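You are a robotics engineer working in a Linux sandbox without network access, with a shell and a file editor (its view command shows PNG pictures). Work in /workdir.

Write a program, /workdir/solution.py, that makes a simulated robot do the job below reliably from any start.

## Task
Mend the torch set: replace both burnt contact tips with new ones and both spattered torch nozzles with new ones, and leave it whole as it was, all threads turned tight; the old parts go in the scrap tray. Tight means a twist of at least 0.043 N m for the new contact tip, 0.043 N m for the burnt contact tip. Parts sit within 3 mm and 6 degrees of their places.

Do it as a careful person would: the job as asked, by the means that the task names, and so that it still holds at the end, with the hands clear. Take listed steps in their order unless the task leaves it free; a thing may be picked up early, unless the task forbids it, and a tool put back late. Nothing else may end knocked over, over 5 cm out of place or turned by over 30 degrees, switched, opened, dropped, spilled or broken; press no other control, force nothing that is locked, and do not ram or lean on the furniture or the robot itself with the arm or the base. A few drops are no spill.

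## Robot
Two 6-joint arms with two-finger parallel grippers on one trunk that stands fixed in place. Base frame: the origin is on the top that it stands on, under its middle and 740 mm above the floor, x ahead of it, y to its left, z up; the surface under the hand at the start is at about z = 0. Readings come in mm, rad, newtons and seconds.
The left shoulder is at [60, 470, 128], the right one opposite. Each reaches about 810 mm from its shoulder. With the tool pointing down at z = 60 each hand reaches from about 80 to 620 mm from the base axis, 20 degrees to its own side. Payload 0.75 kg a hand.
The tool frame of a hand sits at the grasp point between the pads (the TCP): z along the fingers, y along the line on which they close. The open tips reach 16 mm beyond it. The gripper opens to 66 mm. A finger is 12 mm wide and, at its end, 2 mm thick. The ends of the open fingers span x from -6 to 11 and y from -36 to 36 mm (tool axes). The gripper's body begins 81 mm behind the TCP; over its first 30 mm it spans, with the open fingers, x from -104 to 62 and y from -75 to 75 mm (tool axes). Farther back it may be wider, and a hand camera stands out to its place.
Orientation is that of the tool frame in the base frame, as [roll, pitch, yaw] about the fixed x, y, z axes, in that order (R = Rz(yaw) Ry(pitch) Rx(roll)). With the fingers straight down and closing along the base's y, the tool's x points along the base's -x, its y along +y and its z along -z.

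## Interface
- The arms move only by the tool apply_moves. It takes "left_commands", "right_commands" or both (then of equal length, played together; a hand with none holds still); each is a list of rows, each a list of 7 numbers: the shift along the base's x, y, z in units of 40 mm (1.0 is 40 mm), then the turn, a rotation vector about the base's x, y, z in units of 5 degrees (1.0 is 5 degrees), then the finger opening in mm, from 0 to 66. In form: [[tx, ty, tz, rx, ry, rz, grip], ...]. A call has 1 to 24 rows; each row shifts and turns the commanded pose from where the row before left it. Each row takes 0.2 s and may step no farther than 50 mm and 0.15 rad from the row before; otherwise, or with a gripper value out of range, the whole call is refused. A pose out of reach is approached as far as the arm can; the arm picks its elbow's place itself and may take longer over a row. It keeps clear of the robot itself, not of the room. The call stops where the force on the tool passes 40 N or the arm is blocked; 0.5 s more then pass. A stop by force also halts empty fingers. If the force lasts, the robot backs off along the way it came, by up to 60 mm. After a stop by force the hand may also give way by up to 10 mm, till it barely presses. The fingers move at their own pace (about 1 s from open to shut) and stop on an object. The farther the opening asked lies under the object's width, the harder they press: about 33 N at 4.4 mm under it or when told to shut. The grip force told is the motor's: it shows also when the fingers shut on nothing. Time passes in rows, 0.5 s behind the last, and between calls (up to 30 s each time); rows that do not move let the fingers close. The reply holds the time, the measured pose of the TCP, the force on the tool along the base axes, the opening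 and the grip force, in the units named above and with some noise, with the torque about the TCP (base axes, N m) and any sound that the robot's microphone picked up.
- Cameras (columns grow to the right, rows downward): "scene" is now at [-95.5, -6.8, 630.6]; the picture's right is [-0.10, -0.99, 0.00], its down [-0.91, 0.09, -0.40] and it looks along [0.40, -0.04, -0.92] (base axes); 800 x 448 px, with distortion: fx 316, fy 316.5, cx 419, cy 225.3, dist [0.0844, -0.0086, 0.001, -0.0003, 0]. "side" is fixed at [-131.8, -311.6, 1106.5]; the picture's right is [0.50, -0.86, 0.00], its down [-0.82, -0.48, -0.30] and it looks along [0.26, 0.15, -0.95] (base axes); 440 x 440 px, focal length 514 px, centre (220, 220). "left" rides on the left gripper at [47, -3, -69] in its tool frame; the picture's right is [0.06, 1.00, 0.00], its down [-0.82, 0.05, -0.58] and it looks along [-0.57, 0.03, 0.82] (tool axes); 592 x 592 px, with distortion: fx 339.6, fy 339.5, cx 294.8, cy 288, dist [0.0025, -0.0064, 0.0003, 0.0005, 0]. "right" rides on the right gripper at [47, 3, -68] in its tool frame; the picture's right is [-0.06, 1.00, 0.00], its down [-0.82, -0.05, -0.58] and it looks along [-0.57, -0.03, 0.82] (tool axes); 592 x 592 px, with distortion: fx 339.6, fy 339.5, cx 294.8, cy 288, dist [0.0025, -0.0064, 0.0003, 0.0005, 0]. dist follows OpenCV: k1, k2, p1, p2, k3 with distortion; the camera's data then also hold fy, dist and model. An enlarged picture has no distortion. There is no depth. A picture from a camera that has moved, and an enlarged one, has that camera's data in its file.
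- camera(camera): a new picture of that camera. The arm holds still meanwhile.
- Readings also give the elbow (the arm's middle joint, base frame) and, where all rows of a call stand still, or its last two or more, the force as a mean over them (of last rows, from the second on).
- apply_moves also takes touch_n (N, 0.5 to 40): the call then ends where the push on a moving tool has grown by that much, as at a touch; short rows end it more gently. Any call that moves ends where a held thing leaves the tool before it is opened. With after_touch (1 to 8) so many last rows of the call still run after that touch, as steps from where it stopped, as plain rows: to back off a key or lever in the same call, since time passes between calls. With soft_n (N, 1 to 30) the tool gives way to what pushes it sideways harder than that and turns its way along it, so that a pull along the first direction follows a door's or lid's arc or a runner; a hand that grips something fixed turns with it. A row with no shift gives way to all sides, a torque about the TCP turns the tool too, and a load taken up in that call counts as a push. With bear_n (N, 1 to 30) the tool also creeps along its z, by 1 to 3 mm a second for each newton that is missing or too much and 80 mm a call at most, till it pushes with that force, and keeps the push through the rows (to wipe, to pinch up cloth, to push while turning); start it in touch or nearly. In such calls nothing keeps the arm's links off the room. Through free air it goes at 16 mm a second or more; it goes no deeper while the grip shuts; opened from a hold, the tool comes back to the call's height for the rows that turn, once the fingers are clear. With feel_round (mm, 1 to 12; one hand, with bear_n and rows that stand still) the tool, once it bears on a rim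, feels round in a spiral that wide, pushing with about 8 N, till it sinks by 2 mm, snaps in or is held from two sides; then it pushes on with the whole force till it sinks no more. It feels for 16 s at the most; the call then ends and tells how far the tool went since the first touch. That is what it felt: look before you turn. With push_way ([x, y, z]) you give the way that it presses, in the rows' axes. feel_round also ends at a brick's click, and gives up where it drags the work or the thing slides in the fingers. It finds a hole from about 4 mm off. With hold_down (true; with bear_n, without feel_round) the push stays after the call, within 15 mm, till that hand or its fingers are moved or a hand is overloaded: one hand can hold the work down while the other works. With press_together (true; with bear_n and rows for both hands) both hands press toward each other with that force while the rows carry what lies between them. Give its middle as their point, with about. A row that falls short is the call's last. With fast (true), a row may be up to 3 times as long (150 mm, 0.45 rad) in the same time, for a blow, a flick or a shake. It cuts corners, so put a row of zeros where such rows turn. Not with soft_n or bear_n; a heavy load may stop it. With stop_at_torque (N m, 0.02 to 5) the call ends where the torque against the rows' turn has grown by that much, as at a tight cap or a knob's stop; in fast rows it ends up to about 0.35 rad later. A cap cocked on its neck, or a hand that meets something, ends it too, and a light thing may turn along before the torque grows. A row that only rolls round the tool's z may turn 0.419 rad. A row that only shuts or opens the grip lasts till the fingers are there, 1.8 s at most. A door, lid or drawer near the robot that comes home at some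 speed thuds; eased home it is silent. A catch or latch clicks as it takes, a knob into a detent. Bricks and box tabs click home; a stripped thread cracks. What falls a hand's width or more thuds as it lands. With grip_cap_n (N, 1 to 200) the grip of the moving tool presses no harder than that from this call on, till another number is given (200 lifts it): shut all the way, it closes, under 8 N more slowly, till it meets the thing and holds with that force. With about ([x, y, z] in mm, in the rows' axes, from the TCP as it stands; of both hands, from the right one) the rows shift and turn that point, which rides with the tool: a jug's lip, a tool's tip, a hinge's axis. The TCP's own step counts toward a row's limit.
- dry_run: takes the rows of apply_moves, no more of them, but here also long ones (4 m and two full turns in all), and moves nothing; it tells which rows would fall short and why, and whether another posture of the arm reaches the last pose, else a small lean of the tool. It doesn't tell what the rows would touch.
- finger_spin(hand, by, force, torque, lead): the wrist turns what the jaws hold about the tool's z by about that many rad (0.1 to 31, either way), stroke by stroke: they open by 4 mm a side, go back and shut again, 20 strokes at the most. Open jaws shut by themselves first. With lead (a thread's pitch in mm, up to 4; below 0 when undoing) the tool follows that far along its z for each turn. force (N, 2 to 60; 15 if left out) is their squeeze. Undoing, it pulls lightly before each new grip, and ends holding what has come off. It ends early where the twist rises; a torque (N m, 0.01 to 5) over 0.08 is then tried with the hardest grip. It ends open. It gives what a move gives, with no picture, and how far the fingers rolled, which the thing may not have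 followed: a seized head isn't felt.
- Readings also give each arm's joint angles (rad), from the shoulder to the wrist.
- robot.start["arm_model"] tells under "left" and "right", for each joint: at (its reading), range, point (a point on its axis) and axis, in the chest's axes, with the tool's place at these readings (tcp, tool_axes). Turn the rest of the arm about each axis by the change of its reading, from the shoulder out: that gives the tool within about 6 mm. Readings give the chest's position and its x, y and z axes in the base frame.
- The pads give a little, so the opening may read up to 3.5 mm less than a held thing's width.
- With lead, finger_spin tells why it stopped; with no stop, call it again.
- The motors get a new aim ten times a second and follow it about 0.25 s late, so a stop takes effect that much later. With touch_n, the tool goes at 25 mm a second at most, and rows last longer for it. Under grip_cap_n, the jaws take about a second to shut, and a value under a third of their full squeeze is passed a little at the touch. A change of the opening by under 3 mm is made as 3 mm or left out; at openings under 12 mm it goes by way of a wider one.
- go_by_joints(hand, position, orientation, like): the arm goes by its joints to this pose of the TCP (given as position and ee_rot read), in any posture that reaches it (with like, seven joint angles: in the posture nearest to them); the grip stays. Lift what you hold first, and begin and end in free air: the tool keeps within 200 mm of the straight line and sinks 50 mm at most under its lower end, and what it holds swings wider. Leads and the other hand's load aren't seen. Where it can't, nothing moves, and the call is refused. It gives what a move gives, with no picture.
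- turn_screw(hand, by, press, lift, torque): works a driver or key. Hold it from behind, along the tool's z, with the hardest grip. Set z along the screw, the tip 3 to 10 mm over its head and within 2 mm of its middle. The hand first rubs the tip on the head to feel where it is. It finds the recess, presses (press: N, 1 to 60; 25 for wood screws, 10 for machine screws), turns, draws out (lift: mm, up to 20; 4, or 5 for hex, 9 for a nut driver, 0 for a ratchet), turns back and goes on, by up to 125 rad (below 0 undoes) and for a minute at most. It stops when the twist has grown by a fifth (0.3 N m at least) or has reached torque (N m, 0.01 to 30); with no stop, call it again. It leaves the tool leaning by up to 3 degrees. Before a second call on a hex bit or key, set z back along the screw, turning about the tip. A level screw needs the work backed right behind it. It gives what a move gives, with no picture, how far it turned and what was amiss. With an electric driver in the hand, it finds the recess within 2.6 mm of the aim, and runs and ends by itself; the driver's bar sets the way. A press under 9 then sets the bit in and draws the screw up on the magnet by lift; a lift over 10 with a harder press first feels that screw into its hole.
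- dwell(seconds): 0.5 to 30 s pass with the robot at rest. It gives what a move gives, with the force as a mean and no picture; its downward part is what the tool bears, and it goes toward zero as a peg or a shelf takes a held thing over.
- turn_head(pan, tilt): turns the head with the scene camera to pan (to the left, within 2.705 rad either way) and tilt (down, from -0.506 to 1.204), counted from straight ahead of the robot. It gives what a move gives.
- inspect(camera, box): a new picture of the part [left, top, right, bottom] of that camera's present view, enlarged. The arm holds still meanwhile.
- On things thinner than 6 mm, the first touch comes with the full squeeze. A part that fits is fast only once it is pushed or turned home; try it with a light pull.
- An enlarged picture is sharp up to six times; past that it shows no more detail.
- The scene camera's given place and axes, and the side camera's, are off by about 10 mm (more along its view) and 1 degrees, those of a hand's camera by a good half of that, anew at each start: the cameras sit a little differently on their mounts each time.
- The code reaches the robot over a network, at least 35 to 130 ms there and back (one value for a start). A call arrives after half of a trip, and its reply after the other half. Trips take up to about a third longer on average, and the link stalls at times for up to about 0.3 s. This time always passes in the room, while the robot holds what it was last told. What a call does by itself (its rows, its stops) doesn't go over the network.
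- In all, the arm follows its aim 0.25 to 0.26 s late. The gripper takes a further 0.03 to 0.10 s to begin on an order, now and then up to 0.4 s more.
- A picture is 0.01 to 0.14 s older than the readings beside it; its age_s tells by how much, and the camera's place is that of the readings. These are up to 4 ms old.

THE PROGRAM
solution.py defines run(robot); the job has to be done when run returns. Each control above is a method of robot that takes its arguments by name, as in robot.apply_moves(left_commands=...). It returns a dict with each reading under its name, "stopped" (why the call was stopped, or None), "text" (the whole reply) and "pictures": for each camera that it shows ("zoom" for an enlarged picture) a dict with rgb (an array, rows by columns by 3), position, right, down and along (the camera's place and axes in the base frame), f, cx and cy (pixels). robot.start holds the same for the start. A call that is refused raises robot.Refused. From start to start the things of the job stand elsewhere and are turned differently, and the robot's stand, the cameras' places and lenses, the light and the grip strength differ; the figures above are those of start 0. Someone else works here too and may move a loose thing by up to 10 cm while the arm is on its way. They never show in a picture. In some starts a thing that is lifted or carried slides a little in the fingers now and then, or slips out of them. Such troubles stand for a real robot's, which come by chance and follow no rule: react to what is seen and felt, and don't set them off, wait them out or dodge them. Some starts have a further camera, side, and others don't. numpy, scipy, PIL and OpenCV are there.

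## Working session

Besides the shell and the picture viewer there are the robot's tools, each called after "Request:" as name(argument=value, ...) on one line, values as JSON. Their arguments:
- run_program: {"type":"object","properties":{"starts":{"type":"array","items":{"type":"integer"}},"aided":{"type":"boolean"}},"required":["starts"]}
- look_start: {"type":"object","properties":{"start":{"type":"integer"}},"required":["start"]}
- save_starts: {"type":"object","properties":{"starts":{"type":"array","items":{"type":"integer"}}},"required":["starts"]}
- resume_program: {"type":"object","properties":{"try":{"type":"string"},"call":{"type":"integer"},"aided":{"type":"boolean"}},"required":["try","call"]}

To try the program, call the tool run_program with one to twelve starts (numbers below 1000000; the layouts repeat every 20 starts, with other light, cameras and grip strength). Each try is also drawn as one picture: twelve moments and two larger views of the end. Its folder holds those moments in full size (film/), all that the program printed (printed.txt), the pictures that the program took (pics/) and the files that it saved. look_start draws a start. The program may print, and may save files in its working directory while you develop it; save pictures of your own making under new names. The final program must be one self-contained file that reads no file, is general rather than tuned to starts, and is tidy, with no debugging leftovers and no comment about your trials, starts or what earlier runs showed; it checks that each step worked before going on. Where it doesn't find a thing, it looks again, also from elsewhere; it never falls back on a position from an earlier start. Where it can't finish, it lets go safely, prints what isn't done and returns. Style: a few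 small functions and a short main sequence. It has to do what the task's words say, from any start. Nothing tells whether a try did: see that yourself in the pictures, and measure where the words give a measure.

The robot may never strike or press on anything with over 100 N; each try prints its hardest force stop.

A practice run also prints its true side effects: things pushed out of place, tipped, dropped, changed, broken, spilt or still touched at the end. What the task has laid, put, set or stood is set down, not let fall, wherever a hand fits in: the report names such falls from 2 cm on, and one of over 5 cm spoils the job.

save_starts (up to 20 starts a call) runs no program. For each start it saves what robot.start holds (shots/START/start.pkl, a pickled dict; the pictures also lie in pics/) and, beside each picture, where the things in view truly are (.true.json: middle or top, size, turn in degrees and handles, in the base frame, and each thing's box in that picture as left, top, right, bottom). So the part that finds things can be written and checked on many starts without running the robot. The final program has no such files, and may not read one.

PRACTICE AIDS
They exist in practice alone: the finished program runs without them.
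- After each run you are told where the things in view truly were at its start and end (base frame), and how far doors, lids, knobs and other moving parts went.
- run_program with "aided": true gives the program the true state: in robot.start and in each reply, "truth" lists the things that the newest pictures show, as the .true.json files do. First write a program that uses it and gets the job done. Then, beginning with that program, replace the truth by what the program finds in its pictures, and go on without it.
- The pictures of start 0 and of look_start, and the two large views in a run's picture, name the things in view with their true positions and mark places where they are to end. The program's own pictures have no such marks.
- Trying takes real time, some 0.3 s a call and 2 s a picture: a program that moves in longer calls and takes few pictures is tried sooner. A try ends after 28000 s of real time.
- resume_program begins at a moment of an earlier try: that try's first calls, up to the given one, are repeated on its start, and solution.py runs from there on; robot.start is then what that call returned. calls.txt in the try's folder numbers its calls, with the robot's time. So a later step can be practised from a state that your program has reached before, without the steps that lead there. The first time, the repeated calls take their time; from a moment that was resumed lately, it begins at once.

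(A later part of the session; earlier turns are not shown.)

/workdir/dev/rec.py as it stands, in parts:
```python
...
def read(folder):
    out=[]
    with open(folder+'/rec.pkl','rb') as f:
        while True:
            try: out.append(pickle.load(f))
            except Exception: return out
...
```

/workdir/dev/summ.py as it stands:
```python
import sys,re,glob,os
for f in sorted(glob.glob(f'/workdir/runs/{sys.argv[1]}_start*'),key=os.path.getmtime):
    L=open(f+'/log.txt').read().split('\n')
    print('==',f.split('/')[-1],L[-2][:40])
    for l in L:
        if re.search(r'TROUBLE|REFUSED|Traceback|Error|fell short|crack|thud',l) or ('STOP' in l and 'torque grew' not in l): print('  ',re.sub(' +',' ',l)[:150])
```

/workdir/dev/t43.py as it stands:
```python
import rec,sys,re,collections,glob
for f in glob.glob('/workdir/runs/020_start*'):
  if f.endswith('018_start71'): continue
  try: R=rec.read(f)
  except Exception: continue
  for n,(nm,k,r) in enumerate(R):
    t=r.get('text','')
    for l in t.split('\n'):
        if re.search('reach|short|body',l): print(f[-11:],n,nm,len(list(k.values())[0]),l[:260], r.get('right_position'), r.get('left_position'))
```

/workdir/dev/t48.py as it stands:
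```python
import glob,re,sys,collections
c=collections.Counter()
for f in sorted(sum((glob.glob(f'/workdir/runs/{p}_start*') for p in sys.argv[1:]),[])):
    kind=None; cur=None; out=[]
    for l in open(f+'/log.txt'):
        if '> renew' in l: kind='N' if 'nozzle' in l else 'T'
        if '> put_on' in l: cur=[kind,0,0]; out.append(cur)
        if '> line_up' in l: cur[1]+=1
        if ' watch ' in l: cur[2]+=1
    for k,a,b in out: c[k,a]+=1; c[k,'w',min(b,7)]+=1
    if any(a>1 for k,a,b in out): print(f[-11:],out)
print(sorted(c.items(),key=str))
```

Request:
run_program(starts=[100,102,112,115,116,117,118,119,103,114,111,101], aided=true)

```text
start 100: the program ran to its end; ended at 1015 s after 613 calls; force stops 0; side effects: none; picture: runs/024_start100/film.png
truly, at the start (base frame, mm): new contact tip middle [266.0, -418.0, 5.0], turned -3.0 degrees; new torch nozzle middle [65.0, -224.0, 13.0], turned 151.0 degrees; new contact tip middle [232.0, -341.0, 5.0], turned 101.0 degrees; new torch nozzle middle [220.0, -262.0, 13.0], turned -6.0 degrees; burnt contact tip middle [147.0, 15.0, 149.0], turned -90.0 degrees; burnt contact tip middle [147.0, -135.0, 149.0], turned -90.0 degrees; spattered torch nozzle middle [147.0, 15.0, 135.0], turned -90.0 degrees; spattered torch nozzle middle [147.0, -135.0, 135.0], turned -90.0 degrees; scrap tray top [24.0, 219.0, 4.0], turned -84.0 degrees; tripod work light middle [99.0, 856.0, -40.0], turned 90.0 degrees
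truly, at the end (base frame, mm): new contact tip middle [147.0, 15.0, 149.0], turned 29.0 degrees; new torch nozzle middle [147.0, 15.0, 135.0], turned -51.0 degrees; new contact tip middle [147.0, -135.0, 149.0], turned -43.0 degrees; new torch nozzle middle [147.0, -135.0, 135.0], turned -143.0 degrees; burnt contact tip middle [73.0, 223.0, 20.0], turned 11.0 degrees; burnt contact tip middle [83.0, 178.0, 20.0], turned 13.0 degrees; spattered torch nozzle middle [-13.0, 169.0, 34.0], turned -119.0 degrees; spattered torch nozzle middle [31.0, 219.0, 34.0], turned -150.0 degrees; scrap tray top [24.0, 219.0, 4.0], turned -84.0 degrees; tripod work light middle [99.0, 856.0, -40.0], turned 90.0 degrees

start 102: the program ran to its end; ended at 989 s after 637 calls; force stops 0; side effects: none; picture: runs/024_start102/film.png
truly, at the start (base frame, mm): new contact tip middle [53.0, -249.0, 5.0], turned 101.0 degrees; new torch nozzle middle [115.0, -84.0, 13.0], turned -107.0 degrees; new contact tip middle [40.0, -73.0, 5.0], turned -140.0 degrees; new torch nozzle middle [24.0, -185.0, 13.0], turned -173.0 degrees; burnt contact tip middle [197.0, 15.0, 149.0], turned -90.0 degrees; burnt contact tip middle [197.0, -135.0, 149.0], turned -90.0 degrees; spattered torch nozzle middle [197.0, 15.0, 135.0], turned -90.0 degrees; spattered torch nozzle middle [197.0, -135.0, 135.0], turned -90.0 degrees; scrap tray top [104.0, 196.0, 4.0], turned -67.0 degrees; tripod work light middle [149.0, 856.0, -40.0], turned 90.0 degrees
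truly, at the end (base frame, mm): new contact tip middle [197.0, -135.0, 149.0], turned -71.0 degrees; new torch nozzle middle [197.0, -135.0, 135.0], turned -81.0 degrees; new contact tip middle [197.0, 15.0, 149.0], turned -20.0 degrees; new torch nozzle middle [197.0, 15.0, 135.0], turned 117.0 degrees; burnt contact tip middle [170.0, 174.0, 20.0], turned 43.0 degrees; burnt contact tip middle [68.0, 180.0, 20.0], turned 73.0 degrees; spattered torch nozzle middle [86.0, 140.0, 34.0], turned -120.0 degrees; spattered torch nozzle middle [115.0, 199.0, 34.0], turned -147.0 degrees; scrap tray top [104.0, 196.0, 4.0], turned -67.0 degrees; tripod work light middle [149.0, 856.0, -40.0], turned 90.0 degrees

start 112: the program ran to its end; ended at 999 s after 625 calls; force stops 0; side effects: none; picture: runs/024_start112/film.png
truly, at the start (base frame, mm): new contact tip middle [100.0, -97.0, 5.0], turned -87.0 degrees; new torch nozzle middle [39.0, -224.0, 13.0], turned 15.0 degrees; new contact tip middle [247.0, -170.0, 5.0], turned -21.0 degrees; new torch nozzle middle [190.0, -192.0, 20.0], turned 124.0 degrees; burnt contact tip middle [197.0, 65.0, 149.0], turned -90.0 degrees; burnt contact tip middle [197.0, -85.0, 149.0], turned -90.0 degrees; spattered torch nozzle middle [197.0, 65.0, 135.0], turned -90.0 degrees; spattered torch nozzle middle [197.0, -85.0, 135.0], turned -90.0 degrees; scrap tray top [134.0, 229.0, 4.0], turned -64.0 degrees; torch neck leaflet middle [423.0, -50.0, 133.0], turned -84.0 degrees; scrap tray middle [134.0, 229.0, 15.0], turned -64.0 degrees
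truly, at the end (base frame, mm): new contact tip middle [197.0, -85.0, 149.0], turned -67.0 degrees; new torch nozzle middle [197.0, -85.0, 135.0], turned -160.0 degrees; new contact tip middle [197.0, 65.0, 149.0], turned -122.0 degrees; new torch nozzle middle [197.0, 65.0, 135.0], turned -145.0 degrees; burnt contact tip middle [140.0, 229.0, 20.0], turned 132.0 degrees; burnt contact tip middle [98.0, 212.0, 20.0], turned -28.0 degrees; spattered torch nozzle middle [119.0, 171.0, 34.0], turned -121.0 degrees; spattered torch nozzle middle [183.0, 248.0, 34.0], turned -153.0 degrees; scrap tray top [134.0, 229.0, 4.0], turned -64.0 degrees; scrap tray middle [134.0, 229.0, 15.0], turned -64.0 degrees; tripod work light middle [149.0, 906.0, -40.0], turned 90.0 degrees

start 115: the program ran to its end; ended at 1152 s after 759 calls; force stops 0; side effects: none; picture: runs/024_start115/film.png
truly, at the start (base frame, mm): new contact tip middle [142.0, 44.0, 5.0], turned 131.0 degrees; new torch nozzle middle [225.0, -194.0, 13.0], turned 62.0 degrees; new contact tip middle [58.0, -305.0, 5.0], turned -167.0 degrees; new torch nozzle middle [248.0, -372.0, 13.0], turned -46.0 degrees; burnt contact tip middle [197.0, 65.0, 149.0], turned -90.0 degrees; burnt contact tip middle [197.0, -85.0, 149.0], turned -90.0 degrees; spattered torch nozzle middle [197.0, 65.0, 135.0], turned -90.0 degrees; spattered torch nozzle middle [197.0, -85.0, 135.0], turned -90.0 degrees; scrap tray top [109.0, 251.0, 4.0], turned -97.0 degrees; torch neck leaflet middle [374.0, -10.0, 133.0], turned -85.0 degrees; scrap tray middle [109.0, 251.0, 15.0], turned -97.0 degrees
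truly, at the end (base frame, mm): new contact tip middle [197.0, 65.0, 149.0], turned 139.0 degrees; new torch nozzle middle [197.0, -85.0, 135.0], turned -119.0 degrees; new contact tip middle [197.0, -85.0, 149.0], turned -176.0 degrees; new torch nozzle middle [197.0, 65.0, 135.0], turned -110.0 degrees; burnt contact tip middle [66.0, 261.0, 20.0], turned -171.0 degrees; burnt contact tip middle [58.0, 212.0, 20.0], turned 67.0 degrees; spattered torch nozzle middle [104.0, 208.0, 34.0], turned -1.0 degrees; spattered torch nozzle middle [154.0, 248.0, 34.0], turned -148.0 degrees; scrap tray top [109.0, 250.0, 4.0], turned -97.0 degrees; scrap tray middle [109.0, 250.0, 15.0], turned -97.0 degrees; tripod work light middle [149.0, 906.0, -40.0], turned 90.0 degrees
renew: the right arm stopped in row 18 (right hand): the held thing left the tool
renew: the left arm stopped in row 6 (left hand): the held thing left the tool

start 116: the program ran to its end; ended at 1166 s after 720 calls; force stops 0; side effects: none; picture: runs/024_start116/film.png
truly, at the start (base frame, mm): new contact tip middle [216.0, -358.0, 5.0], turned -51.0 degrees; new torch nozzle middle [9.0, -96.0, 13.0], turned 101.0 degrees; new contact tip middle [48.0, -82.0, 5.0], turned 136.0 degrees; new torch nozzle middle [115.0, -136.0, 22.0], turned 114.0 degrees; burnt contact tip middle [147.0, 15.0, 149.0], turned -90.0 degrees; burnt contact tip middle [147.0, -135.0, 149.0], turned -90.0 degrees; spattered torch nozzle middle [147.0, 15.0, 135.0], turned -90.0 degrees; spattered torch nozzle middle [147.0, -135.0, 135.0], turned -90.0 degrees; scrap tray top [25.0, 247.0, 4.0], turned -85.0 degrees; torch neck leaflet middle [394.0, -161.0, 133.0], turned -75.0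 degrees; tripod work light middle [99.0, 856.0, -40.0], turned 90.0 degrees
truly, at the end (base frame, mm): new contact tip middle [147.0, -135.0, 149.0], turned 179.0 degrees; new torch nozzle middle [147.0, -135.0, 135.0], turned -148.0 degrees; new contact tip middle [147.0, 15.0, 149.0], turned -51.0 degrees; new torch nozzle middle [147.0, 15.0, 135.0], turned -36.0 degrees; burnt contact tip middle [26.0, 247.0, 20.0], turned 12.0 degrees; burnt contact tip middle [73.0, 252.0, 20.0], turned 98.0 degrees; spattered torch nozzle middle [77.0, 207.0, 34.0], turned 2.0 degrees; spattered torch nozzle middle [-14.0, 242.0, 34.0], turned -177.0 degrees; scrap tray top [25.0, 247.0, 4.0], turned -85.0 degrees; tripod work light middle [99.0, 856.0, -40.0], turned 90.0 degrees; torch neck leaflet middle [394.0, -161.0, 133.0], turned -75.0 degrees
renew: the nozzle cannot be seen in the fingers

start 117: the program ran to its end; ended at 1069 s after 669 calls; force stops 0; side effects: none; picture: runs/024_start117/film.png
truly, at the start (base frame, mm): new contact tip middle [66.0, -136.0, 5.0], turned 166.0 degrees; new torch nozzle middle [161.0, -86.0, 23.0], turned -73.0 degrees; new contact tip middle [36.0, -212.0, 5.0], turned 82.0 degrees; new torch nozzle middle [87.0, -70.0, 17.0], turned -123.0 degrees; burnt contact tip middle [147.0, 15.0, 149.0], turned -90.0 degrees; burnt contact tip middle [147.0, -135.0, 149.0], turned -90.0 degrees; spattered torch nozzle middle [147.0, 15.0, 135.0], turned -90.0 degrees; spattered torch nozzle middle [147.0, -135.0, 135.0], turned -90.0 degrees; scrap tray top [139.0, 227.0, 4.0], turned -128.0 degrees; torch neck leaflet middle [418.0, 37.0, 133.0], turned -99.0 degrees; tripod work light middle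 [99.0, 856.0, -40.0], turned 90.0 degrees; scrap tray middle [139.0, 227.0, 15.0], turned -128.0 degrees
truly, at the end (base frame, mm): new contact tip middle [147.0, -135.0, 149.0], turned -39.0 degrees; new torch nozzle middle [147.0, 15.0, 135.0], turned -58.0 degrees; new contact tip middle [147.0, 15.0, 149.0], turned -113.0 degrees; new torch nozzle middle [147.0, -135.0, 135.0], turned -38.0 degrees; burnt contact tip middle [117.0, 194.0, 20.0], turned 158.0 degrees; burnt contact tip middle [210.0, 238.0, 20.0], turned 8.0 degrees; spattered torch nozzle middle [152.0, 166.0, 34.0], turned 34.0 degrees; spattered torch nozzle middle [146.0, 227.0, 34.0], turned -2.0 degrees; scrap tray top [139.0, 227.0, 4.0], turned -128.0 degrees; tripod work light middle [99.0, 856.0, -40.0], turned 90.0 degrees; scrap tray middle [139.0, 227.0, 15.0], turned -128.0 degrees
renew: the right arm stopped in row 9 (right hand): the held thing left the tool

start 118: the program ran to its end; ended at 957 s after 608 calls; force stops 0; side effects: none; picture: runs/024_start118/film.png
truly, at the start (base frame, mm): new contact tip middle [58.0, -144.0, 5.0], turned -147.0 degrees; new torch nozzle middle [219.0, -172.0, 12.0], turned -154.0 degrees; new contact tip middle [244.0, -226.0, 5.0], turned 163.0 degrees; new torch nozzle middle [178.0, -9.0, 23.0], turned 179.0 degrees; burnt contact tip middle [197.0, 65.0, 149.0], turned -90.0 degrees; burnt contact tip middle [197.0, -85.0, 149.0], turned -90.0 degrees; spattered torch nozzle middle [197.0, 65.0, 135.0], turned -90.0 degrees; spattered torch nozzle middle [197.0, -85.0, 135.0], turned -90.0 degrees; scrap tray top [118.0, 243.0, 4.0], turned -59.0 degrees; torch neck leaflet middle [448.0,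 -78.0, 133.0], turned -101.0 degrees; scrap tray middle [118.0, 243.0, 15.0], turned -59.0 degrees
truly, at the end (base frame, mm): new contact tip middle [197.0, 65.0, 149.0], turned -134.0 degrees; new torch nozzle middle [197.0, -85.0, 135.0], turned -136.0 degrees; new contact tip middle [197.0, -85.0, 149.0], turned -178.0 degrees; new torch nozzle middle [197.0, 65.0, 135.0], turned 53.0 degrees; burnt contact tip middle [83.0, 218.0, 20.0], turned 127.0 degrees; burnt contact tip middle [184.0, 231.0, 20.0], turned 44.0 degrees; spattered torch nozzle middle [108.0, 182.0, 34.0], turned -120.0 degrees; spattered torch nozzle middle [122.0, 244.0, 34.0], turned -29.0 degrees; scrap tray top [118.0, 243.0, 4.0], turned -59.0 degrees; scrap tray middle [118.0, 243.0, 15.0], turned -59.0 degrees; tripod work light middle [149.0, 906.0, -40.0], turned 90.0 degrees

start 119: the program ran to its end; ended at 1102 s after 655 calls; force stops 0; side effects: none; picture: runs/024_start119/film.png
truly, at the start (base frame, mm): new contact tip middle [206.0, -350.0, 5.0], turned 17.0 degrees; new torch nozzle middle [142.0, -58.0, 23.0], turned -50.0 degrees; new contact tip middle [165.0, -197.0, 5.0], turned -91.0 degrees; new torch nozzle middle [122.0, -170.0, 23.0], turned -2.0 degrees; burnt contact tip middle [147.0, 15.0, 149.0], turned -90.0 degrees; burnt contact tip middle [147.0, -135.0, 149.0], turned -90.0 degrees; spattered torch nozzle middle [147.0, 15.0, 135.0], turned -90.0 degrees; spattered torch nozzle middle [147.0, -135.0, 135.0], turned -90.0 degrees; scrap tray top [106.0, 256.0, 4.0], turned -79.0 degrees; tripod work light middle [99.0, 856.0, -40.0], turned 90.0 degrees; scrap tray middle [106.0, 256.0, 15.0], turned -79.0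 degrees
truly, at the end (base frame, mm): new contact tip middle [147.0, -135.0, 149.0], turned 162.0 degrees; new torch nozzle middle [147.0, 15.0, 135.0], turned 140.0 degrees; new contact tip middle [147.0, 15.0, 149.0], turned -94.0 degrees; new torch nozzle middle [147.0, -135.0, 135.0], turned -75.0 degrees; burnt contact tip middle [114.0, 260.0, 20.0], turned 116.0 degrees; burnt contact tip middle [66.0, 248.0, 20.0], turned 96.0 degrees; spattered torch nozzle middle [78.0, 206.0, 34.0], turned -119.0 degrees; spattered torch nozzle middle [158.0, 270.0, 34.0], turned 122.0 degrees; scrap tray top [106.0, 256.0, 4.0], turned -79.0 degrees; tripod work light middle [99.0, 856.0, -40.0], turned 90.0 degrees; scrap tray middle [106.0, 256.0, 15.0], turned -79.0 degrees

start 103: the program ran to its end; ended at 1046 s after 667 calls; force stops 0; side effects: none; picture: runs/024_start103/film.png
truly, at the start (base frame, mm): new contact tip middle [293.0, -127.0, 5.0], turned 169.0 degrees; new torch nozzle middle [83.0, 12.0, 13.0], turned -6.0 degrees; new contact tip middle [94.0, -122.0, 5.0], turned 21.0 degrees; new torch nozzle middle [237.0, -277.0, 13.0], turned 10.0 degrees; burnt contact tip middle [197.0, 65.0, 149.0], turned -90.0 degrees; burnt contact tip middle [197.0, -85.0, 149.0], turned -90.0 degrees; spattered torch nozzle middle [197.0, 65.0, 135.0], turned -90.0 degrees; spattered torch nozzle middle [197.0, -85.0, 135.0], turned -90.0 degrees; scrap tray top [117.0, 259.0, 4.0], turned -79.0 degrees; torch neck leaflet middle [438.0, 83.0, 133.0], turned -90.0 degrees; scrap tray middle [117.0, 259.0, 15.0], turned -79.0 degrees
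truly, at the end (base frame, mm): new contact tip middle [197.0, 65.0, 149.0], turned 178.0 degrees; new torch nozzle middle [197.0, 65.0, 135.0], turned -172.0 degrees; new contact tip middle [197.0, -85.0, 149.0], turned -45.0 degrees; new torch nozzle middle [197.0, -85.0, 135.0], turned 1.0 degrees; burnt contact tip middle [85.0, 205.0, 20.0], turned 128.0 degrees; burnt contact tip middle [76.0, 248.0, 20.0], turned 97.0 degrees; spattered torch nozzle middle [131.0, 212.0, 34.0], turned -123.0 degrees; spattered torch nozzle middle [167.0, 266.0, 34.0], turned -149.0 degrees; scrap tray top [117.0, 259.0, 4.0], turned -79.0 degrees; scrap tray middle [117.0, 259.0, 15.0], turned -79.0 degrees; tripod work light middle [149.0, 906.0, -40.0], turned 90.0 degrees
renew: the right arm stopped in row 7 (right hand): the held thing left the tool

start 114: the program ran to its end; ended at 1017 s after 698 calls; force stops 0; side effects: none; picture: runs/024_start114/film.png
truly, at the start (base frame, mm): new contact tip middle [79.0, 23.0, 5.0], turned -30.0 degrees; new torch nozzle middle [183.0, -78.0, 23.0], turned -31.0 degrees; new contact tip middle [18.0, -235.0, 5.0], turned -176.0 degrees; new torch nozzle middle [83.0, -317.0, 27.0], turned 129.0 degrees; burnt contact tip middle [147.0, 15.0, 149.0], turned -90.0 degrees; burnt contact tip middle [147.0, -135.0, 149.0], turned -90.0 degrees; spattered torch nozzle middle [147.0, 15.0, 135.0], turned -90.0 degrees; spattered torch nozzle middle [147.0, -135.0, 135.0], turned -90.0 degrees; scrap tray top [144.0, 269.0, 4.0], turned -70.0 degrees; scrap tray middle [144.0, 269.0, 15.0], turned -70.0 degrees; torch neck leaflet middle [415.0, 36.0, 133.0], turned -81.0 degrees; tripod work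 light middle [99.0, 856.0, -40.0], turned 90.0 degrees
truly, at the end (base frame, mm): new contact tip middle [147.0, 15.0, 149.0], turned 78.0 degrees; new torch nozzle middle [147.0, 15.0, 135.0], turned -10.0 degrees; new contact tip middle [147.0, -135.0, 149.0], turned -19.0 degrees; new torch nozzle middle [147.0, -135.0, 135.0], turned -28.0 degrees; burnt contact tip middle [164.0, 228.0, 20.0], turned 41.0 degrees; burnt contact tip middle [176.0, 329.0, 20.0], turned 155.0 degrees; spattered torch nozzle middle [121.0, 214.0, 34.0], turned 31.0 degrees; spattered torch nozzle middle [190.0, 289.0, 34.0], turned 123.0 degrees; scrap tray top [144.0, 269.0, 4.0], turned -70.0 degrees; scrap tray middle [144.0, 269.0, 15.0], turned -70.0 degrees; tripod work light middle [99.0, 856.0, -40.0], turned 90.0 degrees

start 111: the program ran to its end; ended at 1135 s after 755 calls; force stops 0; side effects: none; picture: runs/024_start111/film.png
truly, at the start (base frame, mm): new contact tip middle [242.0, -313.0, 5.0], turned -175.0 degrees; new torch nozzle middle [25.0, -323.0, 13.0], turned 142.0 degrees; new contact tip middle [69.0, -115.0, 5.0], turned -13.0 degrees; new torch nozzle middle [122.0, -124.0, 13.0], turned -110.0 degrees; burnt contact tip middle [197.0, 65.0, 149.0], turned -90.0 degrees; burnt contact tip middle [197.0, -85.0, 149.0], turned -90.0 degrees; spattered torch nozzle middle [197.0, 65.0, 135.0], turned -90.0 degrees; spattered torch nozzle middle [197.0, -85.0, 135.0], turned -90.0 degrees; scrap tray top [234.0, 306.0, 4.0], turned -109.0 degrees; scrap tray middle [234.0, 306.0, 15.0], turned -109.0 degrees
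truly, at the end (base frame, mm): new contact tip middle [197.0, -85.0, 149.0], turned -173.0 degrees; new torch nozzle middle [197.0, 65.0, 135.0], turned -111.0 degrees; new contact tip middle [197.0, 65.0, 149.0], turned -57.0 degrees; new torch nozzle middle [197.0, -85.0, 135.0], turned -149.0 degrees; burnt contact tip middle [226.0, 263.0, 20.0], turned 158.0 degrees; burnt contact tip middle [267.0, 250.0, 20.0], turned 125.0 degrees; spattered torch nozzle middle [254.0, 349.0, 34.0], turned 59.0 degrees; spattered torch nozzle middle [283.0, 289.0, 34.0], turned -123.0 degrees; scrap tray top [234.0, 306.0, 4.0], turned -109.0 degrees; scrap tray middle [234.0, 306.0, 15.0], turned -109.0 degrees; tripod work light middle [149.0, 906.0, -40.0], turned 90.0 degrees
renew: the right hand shut to 20.5 mm instead of 25.0
renew: the right hand shut to 0.0 mm instead of 25.0
renew: the right hand shut to 18.5 mm instead of 25.0
renew: the right hand shut to 19.1 mm instead of 25.0
renew: the right hand shut to 20.5 mm instead of 25.0

start 101: the program ran to its end; ended at 986 s after 657 calls; force stops 0; side effects: none; picture: runs/024_start101/film.png
truly, at the start (base frame, mm): new contact tip middle [133.0, -221.0, 5.0], turned 129.0 degrees; new torch nozzle middle [103.0, -16.0, 13.0], turned -114.0 degrees; new contact tip middle [21.0, -317.0, 5.0], turned -45.0 degrees; new torch nozzle middle [274.0, -13.0, 12.0], turned -23.0 degrees; burnt contact tip middle [197.0, 15.0, 149.0], turned -90.0 degrees; burnt contact tip middle [197.0, -135.0, 149.0], turned -90.0 degrees; spattered torch nozzle middle [197.0, 15.0, 135.0], turned -90.0 degrees; spattered torch nozzle middle [197.0, -135.0, 135.0], turned -90.0 degrees; scrap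 tray top [177.0, 222.0, 4.0], turned -88.0 degrees; tripod work light middle [149.0, 856.0, -40.0], turned 90.0 degrees; scrap tray middle [177.0, 222.0, 15.0], turned -88.0 degrees; torch neck leaflet middle [424.0, 66.0, 133.0], turned -85.0 degrees
truly, at the end (base frame, mm): new contact tip middle [197.0, -135.0, 149.0], turned -25.0 degrees; new torch nozzle middle [197.0, -135.0, 135.0], turned -80.0 degrees; new contact tip middle [197.0, 15.0, 149.0], turned 174.0 degrees; new torch nozzle middle [197.0, 15.0, 135.0], turned -161.0 degrees; burnt contact tip middle [185.0, 176.0, 20.0], turned 41.0 degrees; burnt contact tip middle [183.0, 267.0, 20.0], turned 100.0 degrees; spattered torch nozzle middle [140.0, 176.0, 34.0], turned -120.0 degrees; spattered torch nozzle middle [231.0, 222.0, 34.0], turned -28.0 degrees; scrap tray top [177.0, 222.0, 4.0], turned -88.0 degrees; tripod work light middle [149.0, 856.0, -40.0], turned 90.0 degrees; scrap tray middle [177.0, 222.0, 15.0], turned -88.0 degrees
```

```bash
cd /workdir/dev; python summ.py 024 | grep -v "left the tool\|thud" | cut -c1-120; python t48.py 024; sed -i "s/020_start/024_start/" t43.py; python t43.py | grep -v dry_run | cut -c1-250; grep -n "TROUBLE" -B9 ../runs/024_start111/log.txt | cut -c1-170 | head -42
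```

```text
== 024_start102 637 t989  END real 973
== 024_start100 613 t1014  END real 975
== 024_start114 698 t1017  END real 994
== 024_start103 667 t1046  END real 1010
== 024_start118 608 t957  END real 885
== 024_start101 657 t986  END real 926
== 024_start119 655 t1102  END real 1036
== 024_start112 625 t999  END real 910
   513 t812 STOP stopped in row 2 (right hand): it sank and bears again, or is held from two sides; the commanded pose i
== 024_start116 720 t1166  END real 1092
   622 t998 TROUBLE watch the nozzle cannot be seen in the fingers
== 024_start117 669 t1069  END real 979
== 024_start111 755 t1135  END real 1095
   548 t872 TROUBLE shut the right hand shut to 20.5 mm instead of 25.0
   577 t905 TROUBLE shut the right hand shut to 0.0 mm instead of 25.0
   607 t938 TROUBLE shut the right hand shut to 18.5 mm instead of 25.0
   636 t971 TROUBLE shut the right hand shut to 19.1 mm instead of 25.0
   666 t1005 TROUBLE shut the right hand shut to 20.5 mm instead of 25.0
== 024_start115 759 t1152  END real 1104
24_start102 [['T', 1, 1], ['T', 2, 3], ['N', 1, 2], ['N', 1, 2]]
24_start115 [['T', 0, 0], ['T', 1, 2], ['T', 0, 0], ['T', 2, 3], ['N', 1, 2], ['N', 1, 2]]
[(('N', 'w', 0), 2), (('N', 'w', 1), 8), (('N', 'w', 2), 17), (('N', 0), 2), (('N', 1), 25), (('T', 'w', 0), 2), (('T', 'w', 1), 6), (('T', 'w', 2), 16), (('T', 'w', 3), 2), (('T', 0), 2), (('T', 1), 22), (('T', 2), 2)]
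24_start111 545 apply_moves 10 right hand out of reach, approached as far as the arm can: row 4 (row 4: the arm would meet the robot's body; short by 4.0 mm and 0.0 rad) [33.5, -323.1, 37.7] [256.5, 470.1, 335.9]
24_start111 574 apply_moves 10 right hand out of reach, approached as far as the arm can: row 3 (row 3: the arm would meet the robot's body; short by 4.0 mm and 0.0 rad) [36.7, -324.6, 40.9] [256.4, 470.0, 336.1]
24_start111 604 apply_moves 10 right hand out of reach, approached as far as the arm can: row 4 (row 4: the arm would meet the robot's body; short by 4.0 mm and 0.0 rad) [35.6, -323.5, 38.2] [256.3, 470.0, 336.1]
24_start111 633 apply_moves 10 right hand out of reach, approached as far as the arm can: row 4 (row 4: the arm would meet the robot's body; short by 4.0 mm and 0.0 rad) [35.6, -323.6, 38.7] [256.3, 470.0, 336.2]
24_start111 663 apply_moves 10 right hand out of reach, approached as far as the arm can: row 4 (row 4: the arm would meet the robot's body; short by 4.0 mm and 0.0 rad) [34.5, -323.1, 36.5] [256.3, 470.0, 336.2]
24_start111 692 apply_moves 10 right hand out of reach, approached as far as the arm can: row 5 (row 5: the arm would meet the robot's body; short by 4.0 mm and 0.0 rad) [35.1, -323.1, 34.6] [256.3, 470.0, 336.2]
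555-537 t857    > travel right [  48.3 -310.6   62.3] z [-0.2 -0.2 -1. ] q [ 1.4 -0.3  2.5  0.2  1.2  0.5]
556-540 t863     glide r [  48.3 -310.6   62.3] miss [0.1 1.7 0.7] 0.2 dq [ 0.  1. -5.  0. -0.  3.] F [0.3, 0.5, 0.2]
557-541 t863    fit 1.00 [ 1.1 -0.9 -0.5 -2.9  1.1 -0. ] at [  34.9 -325.3   12.3]
558-541 t863    fit 0.72 [-1.1 -0.4  1.3 -3.4  1.   0. ] at [  34.4 -325.9   12.8]
559-541 t863    > grab 
560-543 t866     glide r [  42.4 -315.7   45. ] miss [0.4 0.8 1.1] 0.5 dq [-0. -3. -3. -2.  3. -5.] F [0.3, 0.4, -0.6]
561-544 t867     glide r [  42.4 -315.7   45. ] miss [0.3 0.3 0.7] 0.1 dq [-1. -1. -2. -1.  3.  1.] F [-0.6, 0.7, 0.1]
562-546 t869     glide r [  38.1 -321.2   18.9] miss [ 2.6  2.6 15.5] 0.3 dq [-10. -50. -30. -15.  74.  11.] F [-0.2, 0.6, -0.6]
563-547 t871     glide r [  40.7 -318.6   34.9] miss [0.6 0.8 0.2] 0.2 dq [-4. -1. -1.  0. -1. -3.] F [-0.3, 0.0, -1.1]
564:548 t872     TROUBLE shut the right hand shut to 20.5 mm instead of 25.0
--
589-566 t884   > pick 
590-567 t892    > travel right [  51.3 -312.    62.6] z [-0.2 -0.2 -1. ] q [ 1.4 -0.3  2.5  0.2  1.2  0.5]
591-570 t897     glide r [  51.3 -312.    62.6] miss [-0.9 -0.9 -0.2] 0.1 dq [ 5. -3.  3. -0. -1.  5.] F [0.1, 0.2, -0.1]
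592-571 t897    fit 1.00 [ 0.1 -1.9 -0.8 -2.9  1.2 -0. ] at [  38.4 -327.4   11.5]
593-571 t897    fit 0.72 [-0.2 -1.2  1.7 -3.6  1.4  0. ] at [  37.9 -328.1   12.2]
594-571 t897    > grab 
595-573 t900     glide r [  45.9 -317.9   44.2] miss [-0.3 -0.7 -0. ] 0.2 dq [ 1. -5.  4.  1. -2.  3.] F [-0.7, -0.2, -0.2]
596-575 t902     glide r [  41.6 -323.4   18.2] miss [ 2.5  3.3 19.2] 0.4 dq [-12. -62. -36. -13.  91.  10.] F [-0.1, 0.7, 0.0]
597-576 t903     glide r [  44.1 -320.1   37.9] miss [0.1 0.5 0.6] 0.2 dq [-0. -2. -1. -0.  1. -1.] F [-1.5, 0.2, -0.2]
598:577 t905     TROUBLE shut the right hand shut to 0.0 mm instead of 25.0
--
624-596 t924    > travel right [  51.3 -311.8   62.3] z [-0.2 -0.2 -1. ] q [ 1.4 -0.3  2.5  0.2  1.2  0.5]
625-599 t929     glide r [  51.3 -311.8   62.3] miss [1.5 0.3 0.1] 0.3 dq [-6. -2.  0. -2. -2. -9.] F [0.1, -1.2, -0.1]
626-600 t929    fit 1.00 [ 0.5 -0.7 -0.6 -2.9  1.2  0. ] at [  38.2 -326.9   12.5]
627-600 t929    fit 0.73 [-0.5 -0.2  1.5 -3.5  0.8 -0. ] at [  37.6 -327.5   13. ]
628-600 t929    > grab 
629-602 t932     glide r [  45.7 -317.4   45.1] miss [1.9 1.1 0.8] 0.2 dq [-7.  1. -5. -5.  4. -6.] F [0.5, 1.2, -0.8]
630-603 t934     glide r [  45.7 -317.4   45.1] miss [-0.3  0.8  0.4] 0.3 dq [ 5. -1. -2. -3. -0.  5.] F [0.1, 1.5, 0.5]
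631-605 t936     glide r [  41.4 -322.8   19.1] miss [ 1.6  3.9 15.8] 0.4 dq [ -4. -47. -34. -13.  74.  14.] F [-0.4, -0.2, 0.4]
632-606 t937     glide r [  42.9 -318.9   35.4] miss [ 0.1 -0.1  0.3] 0.1 dq [ 1. -2. -0. -1.  1. -0.] F [0.3, -0.3, -0.1]
633:607 t938     TROUBLE shut the right hand shut to 18.5 mm instead of 25.0
--
658-625 t950   > pick 
659-626 t957    > travel right [  50.1 -310.9   62.3] z [-0.2 -0.2 -1. ] q [ 1.4 -0.3  2.5  0.2  1.2  0.5]
660-629 t963     glide r [  50.1 -310.9   62.3] miss [-0.7  0.7  0.3] 0.1 dq [ 2.  0. -2.  3. -0.  1.] F [0.2, 0.6, -0.8]
661-630 t963    fit 1.00 [ 0.3 -1.3 -1.  -2.2  1.  -0. ] at [  37.2 -326.3   11.8]
662-630 t963    fit 0.73 [-0.4 -0.6  1.8 -4.2  0.6  0. ] at [  36.7 -327.    12.5]
663-630 t963    > grab 
664-632 t966     glide r [  44.8 -316.6   44.4] miss [ 0.1 -0.8  0.3] 0.2 dq [-3. -2.  1.  2.  3. -5.] F [1.2, -0.7, -0.1]
665-634 t968     glide r [  40.4 -322.2   18.4] miss [ 2.3  3.  16.7] 0.3 dq [-11. -50. -34. -13.  82.   5.] F [0.4, -0.1, -1.8]
666-635 t969     glide r [  42.8 -319.2   35.6] miss [-0.1 -0.  -0.4] 0.1 dq [-1.  1.  1.  2. -3. -3.] F [-0.2, -0.3, -0.3]
```

```bash
cd /workdir/dev; python - <<'E'
import rec,numpy as np
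R=rec.read('/workdir/runs/024_start111')
for n in list(range(533,547)):
    nm,k,r=R[n]
    if nm=='dry_run': print(n,nm,list(k)[0],np.round(np.array(list(k.values())[0])[-2:],2).tolist(),r['text'][:250])
    elif nm=='apply_moves': print(n,nm,[l[:200] for l in r['text'].split('\n') if 'reach' in l or 'right_pos' in l or 'right_joint' in l or 'right_ee' in l])
E
awk '$1>=530 && $1<=537' ../runs/024_start111/log.txt | cut -c1-170
```

```text
534 dry_run right_commands [[-0.8, -0.49, -0.77, -0.15, -0.07, 1.2, 33.8], [0.02, 0.01, -1.76, 0.01, -0.07, -0.11, 33.8]] right hand would fall short: row 9 (row 9: the arm would meet the robot's body; short by 61.0 mm and 0.0 rad; no clear posture reaches the last pose from here; it does with the tool turned by [-0.367, -0.367, 0.052] rad about the base axes)
535 dry_run right_commands [[-0.78, -0.52, -0.77, 0.14, 0.29, 5.68, 33.8], [0.02, 0.01, -1.76, 0.01, -0.07, -0.11, 33.8]] right hand would fall short: row 8, 9 (row 8: the arm would meet the robot's body; short by 3.0 mm and 0.035 rad; no clear posture reaches the last pose from here; it does with the tool turned by [-0.367, -0.367, 0.052] rad about the base axes)
536 dry_run right_commands [[-0.9, -0.5, -0.71, -0.57, 0.04, 1.12, 33.8], [0.0, 0.02, -1.76, -0.0, -0.04, -0.1, 33.8]] every row is in reach
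537 apply_moves ['right_position: [245.9, -465.1, 336.4]', 'right_ee_rot: [3.118, -0.048, 3.082]', 'right_joint angles: [-0.002, -0.469, 0.0, 1.653, 0.03, 2.007, 0.068]']
538 apply_moves ['right_position: [42.4, -315.8, 216.9]', 'right_ee_rot: [-3.123, -0.359, -2.33]', 'right_joint angles: [1.436, -0.494, 0.0, 2.121, 0.199, 1.819, 0.641]']
540 apply_moves ['right_position: [40.5, -313.2, 67.0]', 'right_ee_rot: [-3.121, -0.365, -2.346]', 'right_joint angles: [1.44, -0.288, 0.0, 2.498, 0.209, 1.248, 0.541]']
542 apply_moves ['right_position: [40.5, -313.2, 67.1]', 'right_ee_rot: [-3.121, -0.365, -2.346]', 'right_joint angles: [1.44, -0.288, 0.0, 2.498, 0.209, 1.248, 0.541]']
543 apply_moves ['right_position: [35.3, -319.6, 49.5]', 'right_ee_rot: [-3.122, -0.314, -2.319]', 'right_joint angles: [1.497, -0.297, 0.0, 2.566, 0.197, 1.14, 0.565]']
544 apply_moves ['right_position: [35.2, -320.1, 49.1]', 'right_ee_rot: [-3.119, -0.316, -2.328]', 'right_joint angles: [1.497, -0.297, 0.0, 2.569, 0.199, 1.14, 0.572]']
545 apply_moves ['right_position: [33.5, -323.1, 37.7]', 'right_ee_rot: [-3.119, -0.311, -2.332]', 'right_joint angles: [1.506, -0.274, 0.0, 2.599, 0.204, 1.082, 0.572]', "right hand out of reach, approached as far as the arm can: row 4 (row 4: the arm would meet the robot's body; short by 4.0 mm and 0.0 rad)"]
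530 t851    fit 0.58 [ 4.8 -3.5 -0.   0.   0.   1. ] at [244.4 303.5  -0. ]
530 t851    fit 0.62 [-0.4 -2.7 -0.   0.  -0.  -0.4] at [ 162.7 -272.7   -0. ]
532 t851    fit 0.98 [-0.5 -0.7  1.3  2.8  0.8 -0. ] at [  36.4 -326.3   11.8]
532 t851    fit 0.61 [ 0.2 -0.1 -1.  -2.3  1.  -0. ] at [  35.9 -326.3   12.4]
532 t851   survey tray [244.4 303.5  -0. ] holder [ 162.7 -272.7   -0. ] leaflet [336.1  25.2   0. ] n[  36.1 -325.6   13.1][ 0.6  0.8 -0. ]
533 t851   fit 0.70 [ 0.5 -0.  -0.2 -0.   0.  -0. ] at [204.3  62.7   0.2]
533 t851   > search 
533 t851   plan none
536 t851   plan room 4.2 right [  36.1 -325.6   13.1] toolz [-0.2 -0.2 -1. ] w 25.0 o 35 skew 0 cost 0.2
536 t851   > pick 
537 t857    > travel right [  48.3 -310.6   62.3] z [-0.2 -0.2 -1. ] q [ 1.4 -0.3  2.5  0.2  1.2  0.5]
```

```bash
cd /workdir/dev; awk '$1>=600 && $1<=623' ../runs/024_start116/log.txt | cut -c1-170; python show.py 024_start116 621 622
```

```text
601 t964     glide r [  73.8 -148.9   56.1] miss [ 1.2 -1.2 -1.2] 0.3 dq [-5. -2.  5.  2. -6. -0.] F [0.7, -0.5, -0.8]
602 t964    fit 0.97 [ 1.2 -1.9 -4.  -1.  -0.7 -0. ] at [ 115.9 -133.7   20.8]
602 t964    fit 0.64 [-1.  -1.4  3.8 -5.1  0.3  0. ] at [ 115.6 -133.7   21.4]
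602 t964    > grab 
604 t966     glide r [  90.5 -143.3   42.5] miss [ 0.7 -0.4 -1.9] 0.2 dq [-2.  6.  2. -3. -3.  5.] F [0.9, -1.0, -0.1]
605 t968     glide r [  90.5 -143.3   42.5] miss [ 0.2  0.9 -0.3] 0.3 dq [-3.  0. -0. -2. -5. -4.] F [0.4, -0.5, -0.6]
606 t970     glide r [ 108.7 -136.5   23.7] miss [0.8 0.2 0.9] 0.1 dq [-4. -4. -0.  2. -2. -5.] F [0.9, -0.9, -0.6]
607 t972     shut w 23.5 f 32.9 p [ 109.4 -136.3   24.7]
608 t974     glide r [ 108.7 -136.5   53.7] miss [-1.1  0.6 -0.1] 0.2 dq [ 2.  1. -3.  3.  0. -3.] F [-0.6, -0.8, -2.2]
608 t974   > put_on 
608 t974    > travel right [144.9  14.4 229.7] z [-0.4  0.6 -0.7] q [ 1.2  0.1  1.6  0.7  1.  -1.2]
609 t976     glide r [ 107.6 -135.9  210.8] miss [-2.1 -0.3  0.6] 0.4 dq [ 4. -1. -4.  7.  4. -2.] F [0.1, 0.3, -2.3]
612 t983     glide r [144.9  14.4 229.7] miss [-0.2 -1.4  1.9] 0.2 dq [-2. -4. -1. -0.  7. -1.] F [0.4, 1.2, -1.4]
612 t983    > travel left [ 74.2 130.5 251.3] z [ 0.5 -0.8 -0.3] q [-2.  -0.5  2.4  1.4  0.9  1.4]
616 t993     glide l [ 74.2 130.5 251.3] miss [ 0.8  1.1 -1.6] 0.3 dq [  6.  -6.   8.   2. -11.  -4.] F [0.0, 0.4, -0.2]
617 t993    fit 0.90 [-1.9 -0.4  2.6 -0.3  0.1 -0.1] at [ 76.2 130.2 247.1]
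617 t993    learn left err [  9.6  10.2  -3.7 -19.9 -22.4 -33.9] [-10.8   4.7   3.4] res [2.0, 1.3, 0.7, 2.0, 0.8]
617 t993    > line_up 
618 t995     glide r [144.9  14.4 219.7] miss [-1.8 -0.6  0.4] 0.2 dq [ 3. -3.  1. -2.  2.  4.] F [0.3, 0.0, -1.7]
619 t996     glide r [144.9  14.4 219.7] miss [ 1.2  0.1 -0.8] 0.3 dq [-3.  3. -2.  3.  3. -0.] F [-0.9, -1.0, -1.8]
620 t998     glide r [144.9  14.4 219.7] miss [-0.4  0.4 -0.3] 0.1 dq [ 1.  1. -1. -1. -0.  1.] F [0.7, 1.1, -0.6]
621 t998     fit 0.85 [ 1.3 -0.6  0.5 -0.  -0.   0. ] at [142.6  15.7   0.1]
622 t998     fit 0.38 [ 1.6 -0.7  1.1 -0.6  1.7 -0. ] at [141.2  17.2 212.8]
622 t998     fit 0.35 [ 1.6 -0.6  1.1 -1.   1.7 -0. ] at [141.2  17.1 212.8]
622 t998     TROUBLE watch the nozzle cannot be seen in the fingers
622 t998  > renew left nozzle
622 t998   > free_hands 
623 t1000    > lay_aside 
623 t1000     > travel right [ 240.  -332.3   50.5] z [-0.  -0.7 -0.7] q [ 1.   0.2  2.2 -0.4  1.5 -0.4]
renew: the nozzle cannot be seen in the fingers
```

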